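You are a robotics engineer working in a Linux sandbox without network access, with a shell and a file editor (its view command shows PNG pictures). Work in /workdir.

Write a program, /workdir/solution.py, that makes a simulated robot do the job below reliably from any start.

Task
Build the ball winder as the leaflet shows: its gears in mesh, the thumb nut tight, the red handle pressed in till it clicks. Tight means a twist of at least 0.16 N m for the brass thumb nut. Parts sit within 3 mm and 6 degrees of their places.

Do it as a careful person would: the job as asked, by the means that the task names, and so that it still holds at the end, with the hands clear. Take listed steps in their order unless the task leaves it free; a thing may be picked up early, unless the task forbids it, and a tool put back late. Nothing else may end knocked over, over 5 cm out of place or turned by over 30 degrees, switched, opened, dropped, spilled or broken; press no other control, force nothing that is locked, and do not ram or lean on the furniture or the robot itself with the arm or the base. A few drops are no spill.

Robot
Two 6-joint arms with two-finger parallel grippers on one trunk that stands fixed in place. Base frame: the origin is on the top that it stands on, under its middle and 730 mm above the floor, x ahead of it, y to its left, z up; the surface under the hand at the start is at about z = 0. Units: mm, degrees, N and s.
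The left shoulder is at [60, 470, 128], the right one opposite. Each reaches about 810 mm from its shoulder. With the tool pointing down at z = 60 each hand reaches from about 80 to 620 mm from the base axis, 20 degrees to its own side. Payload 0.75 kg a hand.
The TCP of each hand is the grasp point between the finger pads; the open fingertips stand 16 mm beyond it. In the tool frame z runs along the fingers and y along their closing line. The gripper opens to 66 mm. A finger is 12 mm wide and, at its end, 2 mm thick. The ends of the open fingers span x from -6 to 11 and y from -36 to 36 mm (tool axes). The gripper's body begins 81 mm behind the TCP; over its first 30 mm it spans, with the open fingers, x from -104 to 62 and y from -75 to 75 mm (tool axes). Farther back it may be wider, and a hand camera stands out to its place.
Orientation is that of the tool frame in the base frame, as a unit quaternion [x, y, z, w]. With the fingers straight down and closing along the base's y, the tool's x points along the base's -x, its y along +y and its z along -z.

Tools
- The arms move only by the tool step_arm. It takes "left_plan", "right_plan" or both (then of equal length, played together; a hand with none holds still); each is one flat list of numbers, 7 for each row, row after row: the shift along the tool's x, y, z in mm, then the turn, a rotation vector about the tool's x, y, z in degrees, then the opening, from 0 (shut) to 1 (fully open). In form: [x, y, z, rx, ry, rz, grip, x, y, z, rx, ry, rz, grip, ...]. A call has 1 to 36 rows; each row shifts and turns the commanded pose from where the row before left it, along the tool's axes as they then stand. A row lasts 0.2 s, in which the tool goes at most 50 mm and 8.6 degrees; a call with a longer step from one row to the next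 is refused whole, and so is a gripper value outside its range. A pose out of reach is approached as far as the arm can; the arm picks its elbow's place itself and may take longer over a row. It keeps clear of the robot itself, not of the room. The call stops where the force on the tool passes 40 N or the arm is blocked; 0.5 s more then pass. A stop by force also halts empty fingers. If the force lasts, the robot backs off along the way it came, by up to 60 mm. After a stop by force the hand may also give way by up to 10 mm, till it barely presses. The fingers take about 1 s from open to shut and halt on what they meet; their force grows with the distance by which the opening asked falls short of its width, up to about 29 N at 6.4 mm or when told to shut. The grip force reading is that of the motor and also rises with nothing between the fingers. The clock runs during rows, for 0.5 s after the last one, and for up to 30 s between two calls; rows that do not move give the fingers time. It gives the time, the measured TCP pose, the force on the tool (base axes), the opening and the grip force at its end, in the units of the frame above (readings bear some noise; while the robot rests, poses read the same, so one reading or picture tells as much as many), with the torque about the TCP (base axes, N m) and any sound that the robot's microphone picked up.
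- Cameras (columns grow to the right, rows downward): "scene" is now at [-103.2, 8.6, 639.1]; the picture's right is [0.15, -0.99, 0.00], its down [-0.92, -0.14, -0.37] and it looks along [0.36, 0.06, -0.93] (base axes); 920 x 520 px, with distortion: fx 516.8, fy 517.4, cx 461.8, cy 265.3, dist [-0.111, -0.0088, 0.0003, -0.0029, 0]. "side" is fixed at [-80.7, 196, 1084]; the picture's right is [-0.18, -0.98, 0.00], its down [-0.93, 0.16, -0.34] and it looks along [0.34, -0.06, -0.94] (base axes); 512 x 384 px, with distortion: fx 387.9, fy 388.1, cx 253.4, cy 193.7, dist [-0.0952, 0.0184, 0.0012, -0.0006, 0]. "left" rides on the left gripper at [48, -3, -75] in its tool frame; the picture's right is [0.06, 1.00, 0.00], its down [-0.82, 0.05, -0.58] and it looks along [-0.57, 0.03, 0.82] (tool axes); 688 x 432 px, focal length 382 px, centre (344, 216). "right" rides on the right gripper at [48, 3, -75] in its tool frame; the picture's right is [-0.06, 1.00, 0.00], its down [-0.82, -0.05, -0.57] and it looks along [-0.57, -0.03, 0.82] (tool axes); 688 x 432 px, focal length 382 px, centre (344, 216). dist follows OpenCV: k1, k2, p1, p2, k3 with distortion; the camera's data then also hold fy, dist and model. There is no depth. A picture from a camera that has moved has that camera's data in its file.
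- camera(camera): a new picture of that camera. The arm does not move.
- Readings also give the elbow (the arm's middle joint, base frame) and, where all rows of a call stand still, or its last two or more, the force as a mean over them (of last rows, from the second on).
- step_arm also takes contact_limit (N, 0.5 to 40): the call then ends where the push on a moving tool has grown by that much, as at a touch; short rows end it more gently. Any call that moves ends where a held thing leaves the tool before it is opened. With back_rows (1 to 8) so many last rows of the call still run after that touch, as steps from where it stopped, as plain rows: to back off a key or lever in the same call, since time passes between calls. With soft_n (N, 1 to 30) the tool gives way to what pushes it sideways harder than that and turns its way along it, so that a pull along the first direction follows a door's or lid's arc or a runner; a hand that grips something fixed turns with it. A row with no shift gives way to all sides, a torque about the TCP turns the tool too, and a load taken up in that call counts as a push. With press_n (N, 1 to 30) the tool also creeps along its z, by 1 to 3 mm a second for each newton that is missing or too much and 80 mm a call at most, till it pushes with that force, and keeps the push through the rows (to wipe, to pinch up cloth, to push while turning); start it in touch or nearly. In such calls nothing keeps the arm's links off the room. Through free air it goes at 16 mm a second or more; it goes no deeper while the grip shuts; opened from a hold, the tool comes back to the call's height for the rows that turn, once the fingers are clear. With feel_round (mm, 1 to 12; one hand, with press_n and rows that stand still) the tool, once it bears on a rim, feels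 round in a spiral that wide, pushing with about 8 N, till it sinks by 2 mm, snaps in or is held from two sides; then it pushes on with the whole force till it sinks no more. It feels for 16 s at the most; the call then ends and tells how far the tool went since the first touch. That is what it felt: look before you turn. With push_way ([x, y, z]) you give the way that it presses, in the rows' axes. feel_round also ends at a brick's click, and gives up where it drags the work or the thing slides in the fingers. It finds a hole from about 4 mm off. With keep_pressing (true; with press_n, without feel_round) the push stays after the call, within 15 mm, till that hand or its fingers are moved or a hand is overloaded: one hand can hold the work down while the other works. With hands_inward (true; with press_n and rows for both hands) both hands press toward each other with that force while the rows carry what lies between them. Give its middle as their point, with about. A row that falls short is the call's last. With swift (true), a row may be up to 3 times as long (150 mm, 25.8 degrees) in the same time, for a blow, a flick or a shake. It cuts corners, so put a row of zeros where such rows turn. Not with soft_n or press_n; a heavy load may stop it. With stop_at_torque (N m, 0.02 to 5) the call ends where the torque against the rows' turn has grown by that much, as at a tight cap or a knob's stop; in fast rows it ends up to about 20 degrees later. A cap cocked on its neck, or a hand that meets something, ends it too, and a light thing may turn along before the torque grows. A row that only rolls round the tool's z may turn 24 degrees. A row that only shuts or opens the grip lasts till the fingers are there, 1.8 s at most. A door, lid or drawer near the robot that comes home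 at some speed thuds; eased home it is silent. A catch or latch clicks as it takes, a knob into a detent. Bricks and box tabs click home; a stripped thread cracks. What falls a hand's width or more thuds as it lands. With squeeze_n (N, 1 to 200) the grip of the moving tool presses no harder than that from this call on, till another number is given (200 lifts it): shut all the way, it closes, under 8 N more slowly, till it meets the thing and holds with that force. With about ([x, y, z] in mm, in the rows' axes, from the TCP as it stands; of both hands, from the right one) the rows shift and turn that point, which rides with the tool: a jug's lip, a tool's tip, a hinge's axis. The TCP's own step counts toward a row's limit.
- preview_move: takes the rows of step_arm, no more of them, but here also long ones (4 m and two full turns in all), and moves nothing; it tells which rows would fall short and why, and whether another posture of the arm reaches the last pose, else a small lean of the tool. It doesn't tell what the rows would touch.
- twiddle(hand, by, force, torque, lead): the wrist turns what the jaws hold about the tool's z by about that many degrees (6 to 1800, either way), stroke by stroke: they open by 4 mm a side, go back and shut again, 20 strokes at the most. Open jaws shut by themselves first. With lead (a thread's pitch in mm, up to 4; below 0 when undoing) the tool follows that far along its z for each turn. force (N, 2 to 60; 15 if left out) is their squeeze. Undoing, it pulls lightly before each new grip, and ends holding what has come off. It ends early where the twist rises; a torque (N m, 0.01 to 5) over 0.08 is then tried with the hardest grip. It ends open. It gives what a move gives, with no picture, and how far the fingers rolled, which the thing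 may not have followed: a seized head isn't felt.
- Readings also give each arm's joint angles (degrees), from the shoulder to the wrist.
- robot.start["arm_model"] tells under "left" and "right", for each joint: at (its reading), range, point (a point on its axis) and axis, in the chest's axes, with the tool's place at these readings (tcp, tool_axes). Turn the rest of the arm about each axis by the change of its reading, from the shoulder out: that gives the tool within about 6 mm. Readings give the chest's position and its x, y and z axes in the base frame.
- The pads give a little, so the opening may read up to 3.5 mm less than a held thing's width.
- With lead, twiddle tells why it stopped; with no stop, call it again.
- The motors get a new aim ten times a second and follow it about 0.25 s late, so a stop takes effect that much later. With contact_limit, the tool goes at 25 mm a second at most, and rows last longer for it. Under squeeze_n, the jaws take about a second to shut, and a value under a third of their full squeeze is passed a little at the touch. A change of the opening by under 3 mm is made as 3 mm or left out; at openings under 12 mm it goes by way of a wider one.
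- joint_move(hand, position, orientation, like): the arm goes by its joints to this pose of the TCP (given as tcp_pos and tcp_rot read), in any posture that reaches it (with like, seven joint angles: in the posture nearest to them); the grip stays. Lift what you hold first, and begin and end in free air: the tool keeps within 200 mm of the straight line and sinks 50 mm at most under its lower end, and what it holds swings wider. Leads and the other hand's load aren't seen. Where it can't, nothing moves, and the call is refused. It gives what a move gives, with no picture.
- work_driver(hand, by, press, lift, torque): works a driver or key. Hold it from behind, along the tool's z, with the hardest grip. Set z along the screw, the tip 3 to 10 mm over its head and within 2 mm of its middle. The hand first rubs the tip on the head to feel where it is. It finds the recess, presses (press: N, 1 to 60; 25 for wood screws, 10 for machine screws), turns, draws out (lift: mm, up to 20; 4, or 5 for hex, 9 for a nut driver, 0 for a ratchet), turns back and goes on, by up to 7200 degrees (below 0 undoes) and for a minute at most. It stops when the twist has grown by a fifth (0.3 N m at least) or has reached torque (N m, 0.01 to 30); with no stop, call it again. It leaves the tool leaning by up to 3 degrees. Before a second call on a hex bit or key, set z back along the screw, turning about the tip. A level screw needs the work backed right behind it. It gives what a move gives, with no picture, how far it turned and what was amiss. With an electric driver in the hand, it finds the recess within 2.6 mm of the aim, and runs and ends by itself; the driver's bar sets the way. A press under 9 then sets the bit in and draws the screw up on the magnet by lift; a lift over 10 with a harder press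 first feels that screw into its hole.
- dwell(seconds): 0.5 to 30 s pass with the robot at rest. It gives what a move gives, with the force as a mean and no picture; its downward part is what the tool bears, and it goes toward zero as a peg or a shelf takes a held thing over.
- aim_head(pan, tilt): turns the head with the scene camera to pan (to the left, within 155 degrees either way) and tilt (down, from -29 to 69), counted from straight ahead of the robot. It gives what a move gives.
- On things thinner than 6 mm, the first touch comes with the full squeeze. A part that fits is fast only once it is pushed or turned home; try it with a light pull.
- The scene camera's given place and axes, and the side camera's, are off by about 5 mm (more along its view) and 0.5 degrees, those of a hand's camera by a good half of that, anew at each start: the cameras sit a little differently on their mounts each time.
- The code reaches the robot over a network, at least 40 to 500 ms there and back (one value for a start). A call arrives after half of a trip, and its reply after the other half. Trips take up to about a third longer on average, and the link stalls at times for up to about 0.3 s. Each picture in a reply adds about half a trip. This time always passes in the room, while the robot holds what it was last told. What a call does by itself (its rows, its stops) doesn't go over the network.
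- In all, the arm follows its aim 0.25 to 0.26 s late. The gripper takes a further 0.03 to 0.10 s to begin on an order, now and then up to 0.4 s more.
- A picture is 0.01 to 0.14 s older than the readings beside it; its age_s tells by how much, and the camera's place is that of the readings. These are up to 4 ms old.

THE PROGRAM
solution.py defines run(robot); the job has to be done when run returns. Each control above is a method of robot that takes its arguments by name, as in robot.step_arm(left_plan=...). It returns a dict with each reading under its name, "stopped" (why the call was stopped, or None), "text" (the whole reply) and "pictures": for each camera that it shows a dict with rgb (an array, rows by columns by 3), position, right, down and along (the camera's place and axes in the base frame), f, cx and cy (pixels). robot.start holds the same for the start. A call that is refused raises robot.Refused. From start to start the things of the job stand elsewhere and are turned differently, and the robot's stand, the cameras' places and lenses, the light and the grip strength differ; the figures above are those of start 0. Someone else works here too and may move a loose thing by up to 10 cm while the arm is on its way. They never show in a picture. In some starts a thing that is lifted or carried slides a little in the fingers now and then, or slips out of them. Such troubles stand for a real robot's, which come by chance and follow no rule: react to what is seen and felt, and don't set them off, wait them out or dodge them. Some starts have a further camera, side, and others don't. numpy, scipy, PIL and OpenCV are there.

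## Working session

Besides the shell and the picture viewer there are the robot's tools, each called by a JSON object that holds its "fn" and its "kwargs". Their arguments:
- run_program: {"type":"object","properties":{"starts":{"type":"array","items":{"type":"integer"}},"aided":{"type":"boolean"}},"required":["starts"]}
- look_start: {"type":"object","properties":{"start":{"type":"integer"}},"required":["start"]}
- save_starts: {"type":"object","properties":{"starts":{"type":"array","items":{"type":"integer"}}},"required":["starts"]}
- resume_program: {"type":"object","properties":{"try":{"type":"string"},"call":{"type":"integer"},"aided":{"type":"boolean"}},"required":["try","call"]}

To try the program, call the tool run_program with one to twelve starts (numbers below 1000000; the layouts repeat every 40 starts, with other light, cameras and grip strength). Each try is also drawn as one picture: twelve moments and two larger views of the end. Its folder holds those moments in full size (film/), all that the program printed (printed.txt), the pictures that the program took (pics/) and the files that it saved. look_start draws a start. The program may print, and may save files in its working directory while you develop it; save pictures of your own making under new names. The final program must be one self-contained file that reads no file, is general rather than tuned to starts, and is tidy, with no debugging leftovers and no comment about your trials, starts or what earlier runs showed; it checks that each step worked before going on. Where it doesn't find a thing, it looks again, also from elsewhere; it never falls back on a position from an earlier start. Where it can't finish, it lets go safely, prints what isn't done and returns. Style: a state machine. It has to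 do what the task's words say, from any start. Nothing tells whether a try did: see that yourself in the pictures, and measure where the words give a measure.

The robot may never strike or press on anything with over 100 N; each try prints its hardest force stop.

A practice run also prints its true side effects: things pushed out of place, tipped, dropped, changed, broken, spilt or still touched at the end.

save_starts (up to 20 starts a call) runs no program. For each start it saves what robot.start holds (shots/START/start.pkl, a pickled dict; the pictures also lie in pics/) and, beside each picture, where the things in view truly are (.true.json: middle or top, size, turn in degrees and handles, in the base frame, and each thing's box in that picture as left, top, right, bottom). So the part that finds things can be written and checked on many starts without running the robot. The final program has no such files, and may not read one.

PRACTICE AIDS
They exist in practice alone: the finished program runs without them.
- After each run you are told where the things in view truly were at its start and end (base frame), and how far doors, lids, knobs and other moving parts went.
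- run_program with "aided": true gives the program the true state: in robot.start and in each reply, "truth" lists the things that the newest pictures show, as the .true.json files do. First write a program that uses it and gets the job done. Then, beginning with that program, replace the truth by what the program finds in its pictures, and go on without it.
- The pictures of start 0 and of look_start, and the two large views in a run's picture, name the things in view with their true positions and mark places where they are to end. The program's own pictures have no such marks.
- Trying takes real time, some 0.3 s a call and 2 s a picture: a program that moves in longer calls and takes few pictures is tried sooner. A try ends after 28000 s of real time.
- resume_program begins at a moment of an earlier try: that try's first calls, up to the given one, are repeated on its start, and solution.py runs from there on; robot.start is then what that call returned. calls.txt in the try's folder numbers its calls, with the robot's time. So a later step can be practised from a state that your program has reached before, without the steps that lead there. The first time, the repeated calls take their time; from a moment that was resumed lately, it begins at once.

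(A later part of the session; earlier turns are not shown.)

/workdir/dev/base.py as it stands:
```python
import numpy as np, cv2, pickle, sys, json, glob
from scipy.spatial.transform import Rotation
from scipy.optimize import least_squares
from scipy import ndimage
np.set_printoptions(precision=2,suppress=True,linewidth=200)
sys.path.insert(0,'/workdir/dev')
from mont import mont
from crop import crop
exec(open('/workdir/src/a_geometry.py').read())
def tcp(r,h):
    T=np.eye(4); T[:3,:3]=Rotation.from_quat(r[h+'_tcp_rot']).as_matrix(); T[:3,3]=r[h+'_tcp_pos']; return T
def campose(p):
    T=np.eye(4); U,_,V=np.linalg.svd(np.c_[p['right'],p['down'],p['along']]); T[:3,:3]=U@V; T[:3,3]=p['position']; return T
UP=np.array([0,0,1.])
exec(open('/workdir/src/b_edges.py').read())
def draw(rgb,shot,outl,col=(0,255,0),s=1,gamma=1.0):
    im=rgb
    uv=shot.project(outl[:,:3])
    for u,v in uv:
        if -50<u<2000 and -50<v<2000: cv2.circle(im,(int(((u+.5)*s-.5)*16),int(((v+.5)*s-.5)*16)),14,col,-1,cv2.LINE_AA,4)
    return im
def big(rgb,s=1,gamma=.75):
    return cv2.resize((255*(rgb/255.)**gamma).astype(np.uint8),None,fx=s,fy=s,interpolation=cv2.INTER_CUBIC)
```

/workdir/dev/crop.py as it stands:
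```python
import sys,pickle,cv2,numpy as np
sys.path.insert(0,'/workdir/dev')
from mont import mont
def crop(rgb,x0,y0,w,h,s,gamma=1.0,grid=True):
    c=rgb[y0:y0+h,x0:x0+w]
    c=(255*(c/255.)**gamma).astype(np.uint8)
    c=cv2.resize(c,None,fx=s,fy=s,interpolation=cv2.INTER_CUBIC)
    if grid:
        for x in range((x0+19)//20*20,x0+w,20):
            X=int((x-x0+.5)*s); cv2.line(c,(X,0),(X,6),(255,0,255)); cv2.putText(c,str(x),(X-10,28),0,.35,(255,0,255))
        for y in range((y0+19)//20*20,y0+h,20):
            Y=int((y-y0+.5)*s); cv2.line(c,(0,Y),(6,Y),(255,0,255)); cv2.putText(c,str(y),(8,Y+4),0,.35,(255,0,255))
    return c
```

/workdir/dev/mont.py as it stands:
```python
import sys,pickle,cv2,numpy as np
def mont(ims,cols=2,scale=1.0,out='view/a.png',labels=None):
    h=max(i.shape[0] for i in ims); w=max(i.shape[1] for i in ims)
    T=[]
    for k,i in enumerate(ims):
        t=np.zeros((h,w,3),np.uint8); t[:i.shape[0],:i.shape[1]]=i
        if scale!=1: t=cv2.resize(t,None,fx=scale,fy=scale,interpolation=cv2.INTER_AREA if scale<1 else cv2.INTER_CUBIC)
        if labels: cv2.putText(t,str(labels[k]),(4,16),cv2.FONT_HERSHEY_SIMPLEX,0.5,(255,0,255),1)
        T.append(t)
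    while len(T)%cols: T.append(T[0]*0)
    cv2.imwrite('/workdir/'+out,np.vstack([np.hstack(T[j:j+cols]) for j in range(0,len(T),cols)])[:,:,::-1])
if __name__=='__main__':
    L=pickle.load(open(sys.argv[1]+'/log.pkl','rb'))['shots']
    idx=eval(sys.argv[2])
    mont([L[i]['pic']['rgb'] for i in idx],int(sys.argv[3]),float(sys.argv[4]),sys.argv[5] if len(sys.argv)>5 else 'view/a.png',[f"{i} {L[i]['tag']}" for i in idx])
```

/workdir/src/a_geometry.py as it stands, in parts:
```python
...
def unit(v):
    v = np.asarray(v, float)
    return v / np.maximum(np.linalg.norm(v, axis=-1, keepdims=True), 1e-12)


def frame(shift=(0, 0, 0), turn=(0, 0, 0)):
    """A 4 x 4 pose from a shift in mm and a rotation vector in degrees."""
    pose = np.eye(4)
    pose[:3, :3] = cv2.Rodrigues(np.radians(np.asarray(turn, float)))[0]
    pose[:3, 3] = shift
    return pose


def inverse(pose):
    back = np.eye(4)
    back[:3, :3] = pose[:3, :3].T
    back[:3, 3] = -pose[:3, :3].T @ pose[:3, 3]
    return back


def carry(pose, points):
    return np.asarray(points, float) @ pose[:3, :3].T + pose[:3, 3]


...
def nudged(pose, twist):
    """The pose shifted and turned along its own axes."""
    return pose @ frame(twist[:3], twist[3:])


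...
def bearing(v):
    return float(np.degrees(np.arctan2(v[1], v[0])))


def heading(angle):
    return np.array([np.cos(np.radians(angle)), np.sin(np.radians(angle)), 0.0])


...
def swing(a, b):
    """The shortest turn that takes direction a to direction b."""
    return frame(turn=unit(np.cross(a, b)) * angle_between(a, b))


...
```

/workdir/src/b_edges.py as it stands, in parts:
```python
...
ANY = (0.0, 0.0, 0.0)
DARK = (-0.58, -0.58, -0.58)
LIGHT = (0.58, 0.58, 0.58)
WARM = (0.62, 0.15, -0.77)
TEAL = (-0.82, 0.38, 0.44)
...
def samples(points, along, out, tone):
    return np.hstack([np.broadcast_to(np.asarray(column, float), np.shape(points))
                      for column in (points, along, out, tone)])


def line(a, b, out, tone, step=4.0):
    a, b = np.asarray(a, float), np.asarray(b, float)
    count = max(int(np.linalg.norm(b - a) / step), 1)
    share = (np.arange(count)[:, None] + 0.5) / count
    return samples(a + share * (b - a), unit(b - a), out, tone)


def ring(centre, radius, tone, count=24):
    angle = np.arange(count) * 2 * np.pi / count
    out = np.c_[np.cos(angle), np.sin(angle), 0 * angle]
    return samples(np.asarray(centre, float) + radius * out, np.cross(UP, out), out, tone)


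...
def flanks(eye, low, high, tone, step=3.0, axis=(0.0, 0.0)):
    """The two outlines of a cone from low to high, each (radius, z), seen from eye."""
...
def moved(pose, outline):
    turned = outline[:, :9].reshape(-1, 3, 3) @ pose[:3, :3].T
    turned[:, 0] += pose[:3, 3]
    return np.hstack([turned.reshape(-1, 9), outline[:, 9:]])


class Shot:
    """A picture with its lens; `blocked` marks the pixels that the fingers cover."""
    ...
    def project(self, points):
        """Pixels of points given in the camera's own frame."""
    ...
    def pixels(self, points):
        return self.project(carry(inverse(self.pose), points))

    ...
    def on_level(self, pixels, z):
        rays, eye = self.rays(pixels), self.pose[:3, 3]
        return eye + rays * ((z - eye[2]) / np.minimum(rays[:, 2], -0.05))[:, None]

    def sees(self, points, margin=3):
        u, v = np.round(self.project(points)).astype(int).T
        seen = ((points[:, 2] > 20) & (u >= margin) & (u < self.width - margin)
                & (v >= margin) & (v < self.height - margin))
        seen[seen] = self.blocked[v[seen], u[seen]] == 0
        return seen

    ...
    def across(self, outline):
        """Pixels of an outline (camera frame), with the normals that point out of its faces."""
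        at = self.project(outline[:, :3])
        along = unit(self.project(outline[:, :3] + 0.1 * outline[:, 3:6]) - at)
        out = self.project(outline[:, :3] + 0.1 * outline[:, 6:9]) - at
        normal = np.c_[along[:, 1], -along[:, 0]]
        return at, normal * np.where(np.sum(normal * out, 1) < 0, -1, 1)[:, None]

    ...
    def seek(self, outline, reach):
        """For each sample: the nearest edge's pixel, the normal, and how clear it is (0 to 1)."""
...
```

```bash
cd /workdir; cat >> src/b_edges.py <<'EOF'

    def best_shift(self, outline, reach):
        """The shift in pixels that lays an outline best on the picture's edges."""
        at, normal = self.across(outline)
        level = cv2.GaussianBlur(np.log(self.rgb + 10), (0, 0), 1.5)
        slope = np.stack([cv2.Sobel(level, cv2.CV_32F, 1, 0), cv2.Sobel(level, cv2.CV_32F, 0, 1)], -1) / 4
        slope[self.blocked > 0] = 0
        slope = np.pad(slope, ((reach + 1,) * 2, (reach + 1,) * 2, (0, 0), (0, 0)))
        votes = 0
        for (u, v), way, tone in zip(np.round(at).astype(int), normal, outline[:, 9:]):
            rise = -slope[v + 1:v + 2 * reach + 2, u + 1:u + 2 * reach + 2] @ way
            votes = votes + np.tanh((rise @ tone if tone.any() else 0.3 * np.linalg.norm(rise, axis=2)) / 0.1)
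        offsets = np.arange(-reach, reach + 1)
        votes = votes * (1 - 0.1 * (offsets[:, None] ** 2 + offsets ** 2) / reach ** 2)
        v, u = np.unravel_index(np.argmax(votes), votes.shape)
        return np.array([offsets[u], offsets[v]], float)


def slopes(function, x, step=0.05):
    """A function's value at x and its Jacobian."""
    value = function(x)
    return value, np.stack([(function(x + step * e) - value) / step for e in np.eye(len(x))], -1)


Fit = namedtuple("Fit", "x covariance support count evidence")


def fit_outlines(views, covariance, reaches=(8, 5, 3, 2), search=0):
    """Finds the parameters x (zero before, with this covariance) that lay outlines on edges.

    A view is (shot, place, outline): place(x) is a thing's pose in the camera's frame, and
    outline(pose) gives its unhidden samples. With search, each view is first slid over the picture.
    """
    prior = np.linalg.inv(covariance)
    x = np.zeros(len(prior))
    for reach in ([0] if search else []) + list(reaches):
        rows, misses, clears = [], [], []
        for shot, place, outline in views:
            pose = place(x)
            own = outline(pose)
            own = own[shot.sees(carry(pose, own[:, :3]))]
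            if len(own) < 4:
                continue
            at, jacobian = slopes(lambda y: shot.project(carry(place(y), own[:, :3])), x)
            if reach:
                target, normal, clear = shot.seek(moved(pose, own), reach)
                rows.append(np.einsum("ni,nik->nk", normal, jacobian))
                misses.append(np.sum((target - at) * normal, 1))
                clears.append(clear)
            else:
                shift = shot.best_shift(moved(pose, own[::1 + len(own) // 200]), search)
                rows.append(jacobian.reshape(-1, len(x)))
                misses.append(np.tile(shift, len(own)))
                clears.append(np.full(2 * len(own), 1.0 / len(own)))
        if not rows:
            return Fit(x, np.asarray(covariance), 0.0, 0, np.zeros_like(prior))
        rows, misses, clears = np.vstack(rows), np.concatenate(misses), np.concatenate(clears)
        step = np.zeros(len(x))
        for scale in (max(reach, 1) * np.array([1.0, 0.6, 0.4, 0.3, 0.25]) if reach else [1e3]):
            weight = clears / (1 + ((misses - rows @ step) / scale) ** 2) ** 2 / max(reach / 3, 1) ** 2
            evidence = rows.T @ (rows * weight[:, None])
            step = np.linalg.solve(evidence + prior, rows.T @ (weight * misses) - prior @ x)
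        x = x + step
    count = float(np.sum(clears * (np.abs(misses - rows @ step) < 1.0)))
    return Fit(x, np.linalg.inv(evidence + prior), count / len(clears), count, evidence)
EOF
sed -i 's/^import numpy as np, cv2, pickle, sys, json, glob/import numpy as np, cv2, pickle, sys, json, glob, time\nfrom collections import namedtuple/' dev/base.py
cat > dev/cal_kit.py <<'EOF'
exec(open('/workdir/dev/base.py').read())
from scipy.sparse import lil_matrix
NOM={'left':frame([47.06,-3.72,-75.07],[-28.08,-26.42,83.64]),'right':frame([47.67,3.1,-75.59],[-26.84,-28.51,90.21])}
L=pickle.load(open('runs/004_start0/log.pkl','rb'))['shots']; M=pickle.load(open('runs/005_start0/log.pkl','rb'))['shots']
def mask(S,h,w):
    for sg in (1,-1):
        for poly in ([[8.2,0,16],[-1.6,0,16],[-26,6.7,-50],[-26,25,-50],[18.5,25,-35],[8.2,2,16]],[[28,5,-42],[28,28,-42],[30,5,-55],[30,28,-55],[10,5,-62],[10,28,-62],[20,5,-35],[20,28,-35]]):
            P=np.array(poly,float); P[:,1]=sg*(P[:,1]+w/2)
            uv=S.project(carry(inverse(NOM[h]),P)); cv2.fillConvexPoly(S.blocked,cv2.convexHull(np.round(uv).astype(np.int32)),1)
    S.blocked=cv2.dilate(S.blocked,np.ones((21,21),np.uint8))
V=[]
for s in L[1:29]+M[22:25]:
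    S=Shot(s['pic']); mask(S,s['cam'],66); V.append((S,s))
G=dict(zb=33,mx=112,my=297,ys=70,yg=27,yw=-51,yh=145,rw=9,hw=1,rh=4.3,hx=250,hy=244,ha=15,hb=41,hz=27,h2=222,r2=4.5,ts=89,tg=55,tw=76,
  g_t=12,g_rr=20,g_rt=27.4,g_w0=2.4,g_w1=2.3,g_w2=.7,g_r1=24,g_hub=11,g_top=22,g_bore=4.3,g_x=258,g_y=-145,g_a=78,
  w_t=12,w_rr=48,w_rt=55.4,w_w0=2.7,w_w1=2.3,w_w2=.8,w_r1=52,w_hub=13,w_top=30,w_bore=4.3,w_x=150,w_y=-205,w_a=-90,w_hr=39,w_hole=4.2,
  n_x=234,n_y=-64,n_r=13,n_top=14,n_bore=3.2,s_x=124,s_y=282,s_r=44,s_z=26,s_cr=18,s_top=115,s_cr2=20,s_z2=113,s_tube=18)
names=list(G); NG=len(names)
def teeth(n,z,rr,r1,rt,w0,w1,w2,a0,tone):
    o=[]
    for k in range(n):
        T=frame(turn=(0,0,a0+k*360/n)); e=[]
        for sg in (1,-1):
            P=[np.array([r,sg*w,z]) for r,w in ((rr,w0),(r1,w1),(rt,w2))]
            for a,b in zip(P,P[1:]):
                t=np.array([[.35],[.7]]); e.append(samples(a+t*(b-a),unit(b-a),[0,sg,0],tone))
        e.append(samples([[rt,0,z]],[0,1,0],[1,0,0],tone))
        hd=heading(180/n); e.append(samples([hd*rr+z*UP],np.cross(UP,hd),hd,tone))
        o.append(moved(T,np.vstack(e)))
    return np.vstack(o)
def lin(a,b,out,tone,n):
    a,b=np.array(a,float),np.array(b,float); t=(np.arange(n)[:,None]+.5)/n; return samples(a+t*(b-a),unit(b-a),out,tone)
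def rect(cx,cy,a,b,z,tone,nx,ny):
    return np.vstack([lin([cx+s*a,cy-b,z],[cx+s*a,cy+b,z],[s,0,0],tone,ny) for s in(1,-1)]+[lin([cx-a,cy+s*b,z],[cx+a,cy+s*b,z],[0,s,0],tone,nx) for s in(1,-1)])
from functools import lru_cache
@lru_cache(200)
def model(g):
    d=type('d',(),dict(zip(names,g)))
    o=[rect(145,25,60,140,d.zb,LIGHT,24,56),rect(190,20,d.mx,d.my,9,DARK,30,80),rect(d.hx,d.hy,d.ha,d.hb,d.hz,LIGHT,8,16),ring([145,d.yh,d.zb],d.rh,DARK,16),ring([d.hx,d.h2,d.hz],d.r2,DARK,12)]
    o+=[ring([145,y,d.zb+d.hw],d.rw,ANY,20) for y in (d.ys,d.yg,d.yw)]
    o+=[ring([145,y,z],r,ANY,8) for y,z,r in ((d.ys,d.ts,2.8),(d.yg,d.tg,2.8),(d.yw,d.tw,2))]
    o+=[moved(frame([d.g_x,d.g_y,9],[0,0,d.g_a]),np.vstack([teeth(14,d.g_t,d.g_rr,d.g_r1,d.g_rt,d.g_w0,d.g_w1,d.g_w2,0,LIGHT),ring([0,0,d.g_top],d.g_hub,ANY),ring([0,0,d.g_top],d.g_bore,DARK,16)]))]
    o+=[moved(frame([d.w_x,d.w_y,9],[0,0,d.w_a]),np.vstack([teeth(30,d.w_t,d.w_rr,d.w_r1,d.w_rt,d.w_w0,d.w_w1,d.w_w2,0,TEAL),ring([0,0,d.w_top],d.w_hub,ANY),ring([0,0,d.w_top],d.w_bore,DARK,16),ring([d.w_hr,0,d.w_t],d.w_hole,ANY,16)]))]
    o+=[ring([d.n_x,d.n_y,9+d.n_top],d.n_r,WARM),ring([d.n_x,d.n_y,9+d.n_top],d.n_bore,DARK,12)]
    o+=[ring([d.s_x,d.s_y,9+d.s_z],d.s_r,LIGHT,48),ring([d.s_x,d.s_y,9+d.s_top],d.s_cr,ANY),ring([d.s_x,d.s_y,9+d.s_z2],d.s_cr2,ANY)]
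    return np.vstack(o)
def hidden(P,eye,d):
    t=np.arange(1.5,140,1.5)[None,:,None]; Q=P[:,None]+t*unit(eye-P)[:,None]; X,Y,Z=Q[...,0],Q[...,1],Q[...,2]
    H=(abs(X-145)<59.5)&(abs(Y-25)<139.5)&(Z<d['zb']-.5)|(abs(X-250)<14)&(abs(Y-d['hy'])<40)&(Z<26.5)
    for x,y,r,z0,z1 in [(145,d['ys'],4.5,0,d['ts']-1),(145,d['yg'],4.5,0,d['tg']-1),(145,d['yw'],4.5,0,d['tw']-1),(250,270,8,0,90),(258,-145,27,0,20.5),(258,-145,11.5,0,30.5),(150,-205,55,0,20.5),(150,-205,13.5,0,38),(234,-64,13,0,22),(124,282,44,29,33.5),(124,282,19,0,120)]:
        H|=(np.hypot(X-x,Y-y)<r)&(Z>z0)&(Z<z1)
    return H.any(1)
if __name__=='__main__':
    x=np.r_[[G[n] for n in names],np.zeros(6*len(V))].astype(float)
    o=model(tuple(x[:NG]))
    for i,(S,s) in enumerate(V):
        f=fit_outlines([(S,lambda y:inverse(nudged(S.pose,y)),lambda pose:o[~hidden(o[:,:3],inverse(pose)[:3,3],G)])],np.diag([5,5,5,2,2,2.])**2,(20,12,8,5),search=40)
        x[NG+6*i:NG+6*i+6]=f.x
    x0=x.copy()
    for reach in (10,8,6,4,3,2,2):
        A=[]; o=model(tuple(x[:NG])); d=dict(zip(names,x))
        for i,(S,s) in enumerate(V):
            C=nudged(S.pose,x[NG+6*i:NG+6*i+6]); oc=moved(inverse(C),o); ok=S.sees(oc[:,:3]); ok[ok]=~hidden(o[ok,:3],C[:3,3],d)
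            q,n,c=S.seek(oc[ok],reach); A.append((ok,q,n,c))
        for it in range(4):
            H=np.diag(np.r_[np.full(NG,1/9.),np.tile([.02,.02,.02,.1,.1,.1],len(V))]); b=-H@np.r_[x[:NG]-x0[:NG],x[NG:]]; R=[]
            P,JP=slopes(lambda g:model(tuple(g))[:,:3],x[:NG])
            for i,((S,s),(ok,q,n,c)) in enumerate(zip(V,A)):
                k=slice(NG+6*i,NG+6*i+6)
                r,Jc=slopes(lambda y:np.sum((S.project(carry(inverse(nudged(S.pose,y)),P[ok]))-q)*n,1),x[k])
                Ci=inverse(nudged(S.pose,x[k]))
                _,Jx=slopes(lambda y:np.sum((S.project(carry(Ci,P[ok]+y))-q)*n,1),np.zeros(3))
                J=np.c_[np.einsum('ni,nik->nk',Jx,JP[ok]),Jc]; w=c/(1+(r/max(.7,reach/3))**2)**2; idx=np.r_[np.arange(NG),np.arange(k.start,k.stop)]
                H[np.ix_(idx,idx)]+=J.T@(J*w[:,None]); b[idx]-=J.T@(w*r); R.append(r[c>.5])
            x=x+np.linalg.solve(H,b)
        print(reach,np.median(abs(np.concatenate(R))))
    sd=np.sqrt(np.diag(np.linalg.inv(H)))
    print(' '.join(f'{n}={v:.2f}({s:.2f})' for n,v,s in zip(names,x,sd)))
    ims=[]; o=model(tuple(x[:NG]))
    for i,((S,s),(ok,q,n,c)) in enumerate(zip(V,A)):
        C=nudged(S.pose,x[NG+6*i:NG+6*i+6]); T=tcp(s['r'],s['cam'])
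        print(i,s['cam'],x[NG+6*i:NG+6*i+6],'%.2f'%np.median(abs(R[i])),len(R[i]))
        im=big(s['pic']['rgb']); im[S.blocked>0]+=30; ims.append(draw(im,S,moved(inverse(C),o[ok])))
    pickle.dump((names,x,ims),open('dev/kit.pkl','wb'))
    mont([ims[i] for i in (0,2,3,7,9,12,16,19,20,24,29,30)],3)
EOF
time python3 dev/cal_kit.py
```

```text
10 0.433331910890832
8 0.29588185340661743
6 0.2617016846413719
4 0.24115069942424894
3 0.2249736489795195
2 0.20111573520039636
2 0.20306307905102206
zb=36.94(0.12) mx=110.93(0.07) my=295.78(0.13) ys=69.93(0.11) yg=27.68(0.11) yw=-49.65(0.12) yh=144.98(0.11) rw=9.16(0.03) hw=1.32(0.09) rh=4.18(0.06) hx=250.10(0.09) hy=244.96(0.11) ha=16.16(0.05) hb=41.19(0.08) hz=26.54(0.12) h2=219.97(0.14) r2=4.48(0.08) ts=89.72(0.17) tg=59.73(0.18) tw=82.27(0.20) g_t=11.98(0.11) g_rr=20.22(0.06) g_rt=27.49(0.06) g_w0=2.83(0.09) g_w1=2.69(0.08) g_w2=1.00(0.08) g_r1=23.95(0.26) g_hub=10.98(0.04) g_top=22.06(0.12) g_bore=4.08(0.05) g_x=257.79(0.07) g_y=-144.89(0.09) g_a=77.77(0.07) w_t=12.25(0.15) w_rr=48.05(0.08) w_rt=55.10(0.08) w_w0=2.96(0.10) w_w1=2.42(0.15) w_w2=0.83(0.11) w_r1=51.93(0.42) w_hub=13.94(0.06) w_top=30.12(0.17) w_bore=4.13(0.06) w_x=149.83(0.07) w_y=-204.69(0.10) w_a=-90.06(0.04) w_hr=36.92(0.12) w_hole=4.28(0.09) n_x=233.89(0.07) n_y=-64.25(0.10) n_r=13.45(0.04) n_top=13.84(0.13) n_bore=3.37(0.05) s_x=123.98(0.12) s_y=282.45(0.14) s_r=44.15(0.09) s_z=31.71(0.14) s_cr=19.66(0.07) s_top=115.28(0.21) s_cr2=19.66(0.07) s_z2=115.27(0.21) s_tube=18.00(3.00)
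0 right [-5.44  0.14  1.07  0.54  2.93 -3.31] 0.18 679
1 right [-5.92  0.4   1.08  0.53  2.71 -3.06] 0.27 471
2 right [-5.79  0.15  0.69  0.48  3.17 -3.14] 0.32 386
3 right [-5.05  0.11  1.29  0.14  2.21 -3.13] 0.26 572
4 right [-3.85  0.78  0.64  0.58  2.37 -3.29] 0.22 267
5 right [-5.24  0.59  0.99  0.6   2.49 -3.05] 0.20 220
6 right [-5.96  1.03  0.58  0.93  3.16 -3.17] 0.28 228
7 right [-6.09  0.25  0.87  0.5   1.78 -3.24] 0.13 216
8 right [-5.   -0.6   1.45  0.38  2.31 -3.37] 0.13 102
9 right [-5.93 -0.31  0.9   0.41  2.47 -3.22] 0.14 83
10 right [-2.73  2.13 -1.6   0.88  0.79 -0.2 ] 0.50 80
11 right [-6.49 -0.06 -0.01  0.42  3.31 -3.21] 0.19 372
12 right [-6.21 -0.26  0.06  0.45  3.16 -2.99] 0.29 255
13 right [-2.52  6.84 -6.47  2.06  1.93 -3.62] 0.31 171
14 right [-6.34  2.63  2.57  0.78  2.23 -3.87] 0.15 135
15 right [-3.03  4.64 -3.23 -0.98  1.94 -0.4 ] 0.85 81
16 right [-8.    0.39  0.62  0.7   1.99 -3.38] 0.14 257
17 right [-8.11  0.47  0.74  0.76  1.99 -3.35] 0.15 204
18 left [-1.85 -1.93 -2.8  -0.2  -2.1  -1.94] 0.20 952
19 left [-2.51 -0.88 -2.53 -0.07 -1.83 -2.3 ] 0.14 542
20 left [ 0.19 -0.07 -2.79  1.27 -1.76 -2.09] 0.13 188
21 left [-0.01  1.98 -2.85  2.44 -0.74 -1.93] 0.11 116
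22 left [-1.8  -2.31 -0.68 -1.14 -1.39 -2.27] 0.14 319
23 left [-0.63  0.52 -1.34 -0.22 -0.27 -2.96] 0.05 72
24 left [-0.86 -0.17 -3.58  0.47 -1.7  -2.36] 0.20 600
25 left [-1.34  0.32 -3.33  0.47 -1.32 -2.77] 0.18 187
26 left [-0.62  0.47 -4.2   0.58 -1.58 -2.49] 0.25 490
27 left [ 0.28  1.6  -1.72  0.67  0.64 -2.8 ] 0.23 408
28 right [-7.49  0.06  0.56  0.46  2.39 -3.25] 0.10 136
29 right [-6.6   0.63 -0.49  0.04  2.52 -3.21] 0.17 132
30 right [-8.72 -0.27  1.52  0.6   2.45 -3.33] 0.09 97
real	0m24.473s
user	0m27.765s
sys	0m0.234s
```

View /workdir/view/a.png

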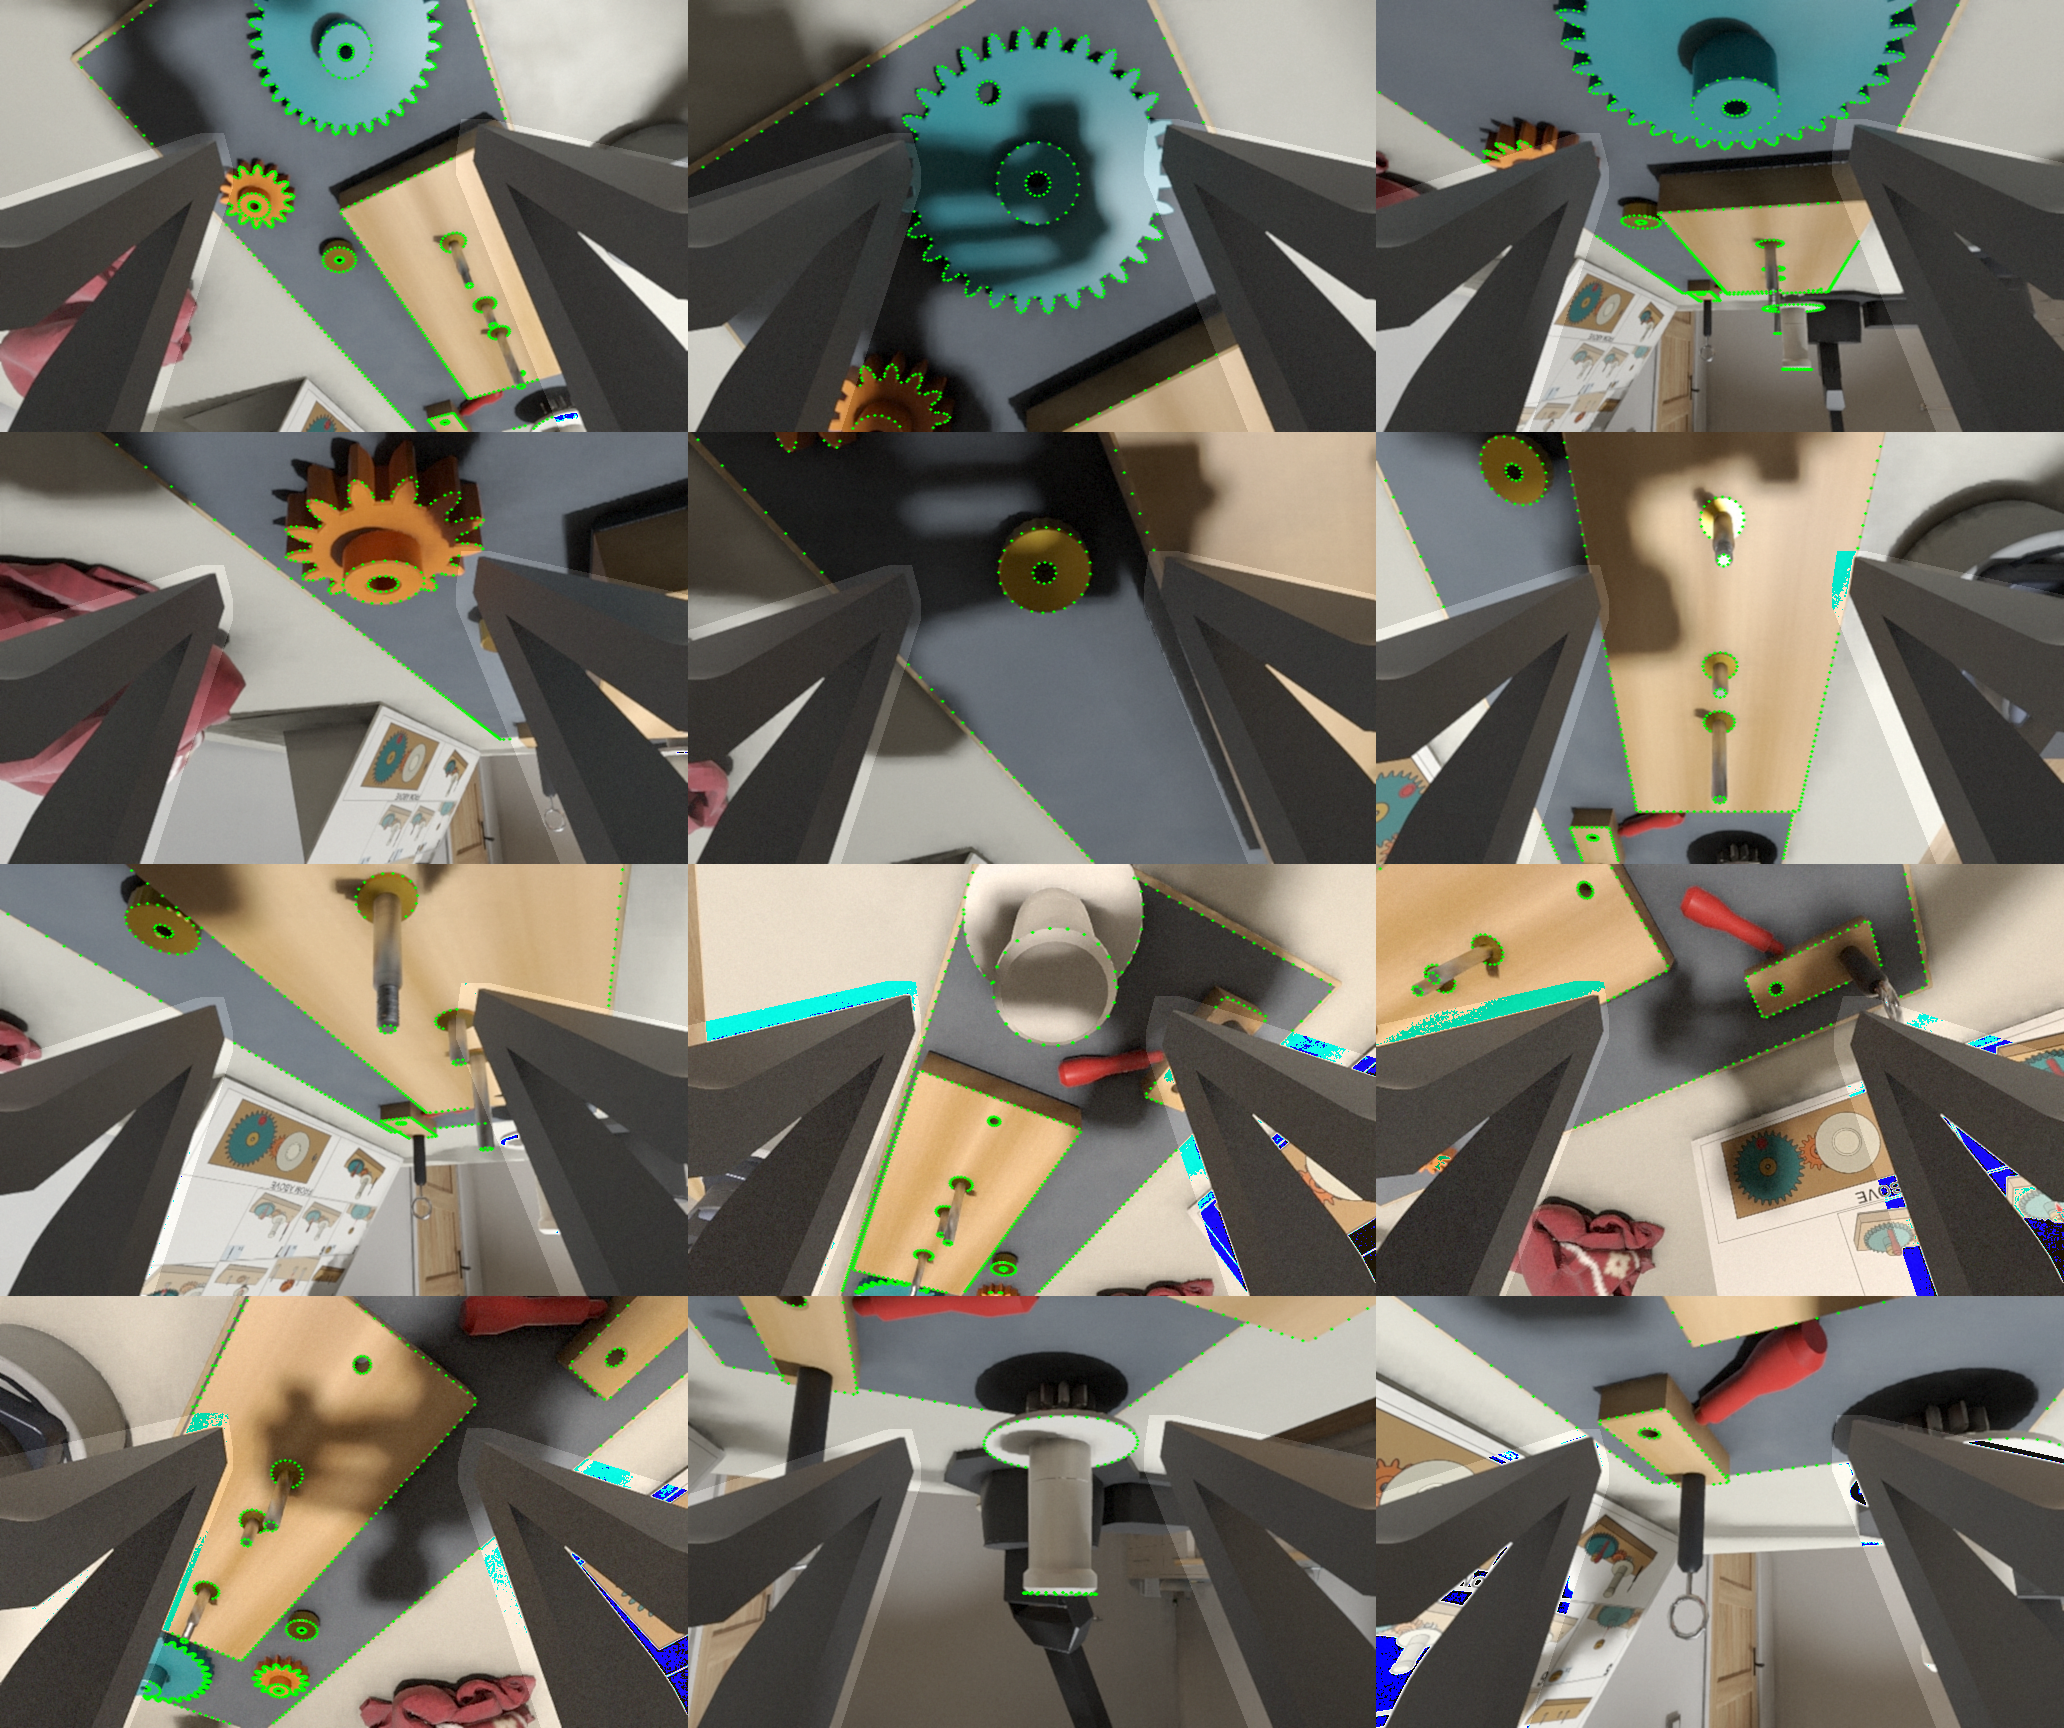

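```bash
cd /workdir; cat > dev/cal_lathe.py <<'EOF'
exec(open('/workdir/dev/cal_kit.py').read().split("if __name__")[0])
names,x,_=pickle.load(open('dev/kit.pkl','rb'))
for i,(S,s) in enumerate(V): S.pose=nudged(S.pose,x[NG+6*i:NG+6*i+6])
def rectify(i,origin,axis,zr,rr,s=6,g=.6):
    S=V[i][0]; axis=unit(axis); side=unit(np.cross(axis,S.pose[:3,3]-origin))
    z,r=np.meshgrid(np.arange(zr[0],zr[1],1/s),np.arange(-rr,rr,1/s))
    P=origin+z[...,None]*axis+r[...,None]*side
    im=cv2.remap(big(V[i][1]['pic']['rgb'],1,g),S.pixels(P).astype(np.float32),None,cv2.INTER_CUBIC)
    for zz in range(0,zr[1],10):
        X=int((zz-zr[0])*s); cv2.line(im,(X,0),(X,12),(255,0,255)); cv2.putText(im,str(zz),(X-8,24),0,.4,(255,0,255)); cv2.line(im,(X,rr*s-3),(X,rr*s+3),(0,255,0))
    for q in range(-rr//5*5,rr,5):
        Y=int((q+rr)*s); cv2.line(im,(0,Y),(10,Y),(255,0,255)); cv2.putText(im,str(q),(12,Y+4),0,.4,(255,0,255))
    return im
a=rectify(29,np.array([124,282.4,9]),UP,(-10,130),50,7); b=rectify(30,np.array([250,270,11]),UP,(-10,130),20,7)
# handle pose and profile
Z=np.array([0,1.2,10,10.01,20,30,36,42,48,54,60,66,68,71]); R0=np.array([2.9,4,4,6,6,6,6.3,7.5,8.8,9.4,9.5,9.3,8.5,6.5])
p0=np.r_[203,212,17,0,0,R0,]
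def pose(p,sg):
    ax=heading(20+p[3])*np.cos(np.radians(p[4]))*sg+UP*np.sin(np.radians(p[4]+4)); ax=unit(ax)
    T=swing(UP,ax); T[:3,3]=p[:3]-35.5*ax; return T
S=V[21][0]; e=S.on_level([[324,17],[387,131]],17); print(e, bearing(e[1]-e[0]))
p0[3]=bearing(e[1]-e[0])-20
def outl(p,S):
    T=pose(p,-1); eye=carry(inverse(T),S.pose[:3,3]); R=p[5:]
    return moved(T,np.vstack([flanks(eye,(R[k],Z[k]),(R[k+1],Z[k+1]),RED,(Z[k+1]-Z[k])/3.01) for k in range(len(Z)-1) if Z[k+1]-Z[k]>1.5]))
p=p0.copy(); I=[18,19,20,21,22,24,25,28,30]
for reach in (8,5,3,2):
    A=[]
    for i in I:
        S=V[i][0]; o=moved(inverse(S.pose),outl(p,S)); q,n,c=S.seek(o,reach); A.append((S,q,n,c*S.sees(o[:,:3])))
    def res(p):
        r=[]
        for S,q,n,c in A:
            o=outl(p,S); r.append(np.sum((S.pixels(o[:,:3])-q)*n,1)*c if len(o)==len(q) else 0*c)
        return np.r_[np.concatenate(r),(p-p0)*np.r_[1,1,1,.1,.1,np.full(len(Z),.3)]]
    p=least_squares(res,p,loss='cauchy',max_nfev=15).x
print(p[:5],list(zip(Z,p[5:].round(1))))
T=pose(p,-1)
c=[rectify(i,T[:3,3],T[:3,2],(-10,80),14,10,.9) for i in (21,22)]
W=max(i.shape[1] for i in [a,b]+c)
cv2.imwrite('view/a.png',np.vstack([np.pad(i,((0,0),(0,W-i.shape[1]),(0,0))) for i in [a,b]+c])[:,:,::-1])
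EOF
python3 dev/cal_lathe.py
```

```text
[[176.31 193.8   17.  ]
 [229.96 231.48  17.  ]] 35.080962338138235
[203.07 211.94  17.37  18.1    2.34] [(np.float64(0.0), np.float64(2.9)), (np.float64(1.2), np.float64(3.7)), (np.float64(10.0), np.float64(4.0)), (np.float64(10.01), np.float64(6.2)), (np.float64(20.0), np.float64(6.1)), (np.float64(30.0), np.float64(5.7)), (np.float64(36.0), np.float64(5.2)), (np.float64(42.0), np.float64(6.3)), (np.float64(48.0), np.float64(7.1)), (np.float64(54.0), np.float64(8.2)), (np.float64(60.0), np.float64(8.7)), (np.float64(66.0), np.float64(8.2)), (np.float64(68.0), np.float64(8.7)), (np.float64(71.0), np.float64(4.7))]
```

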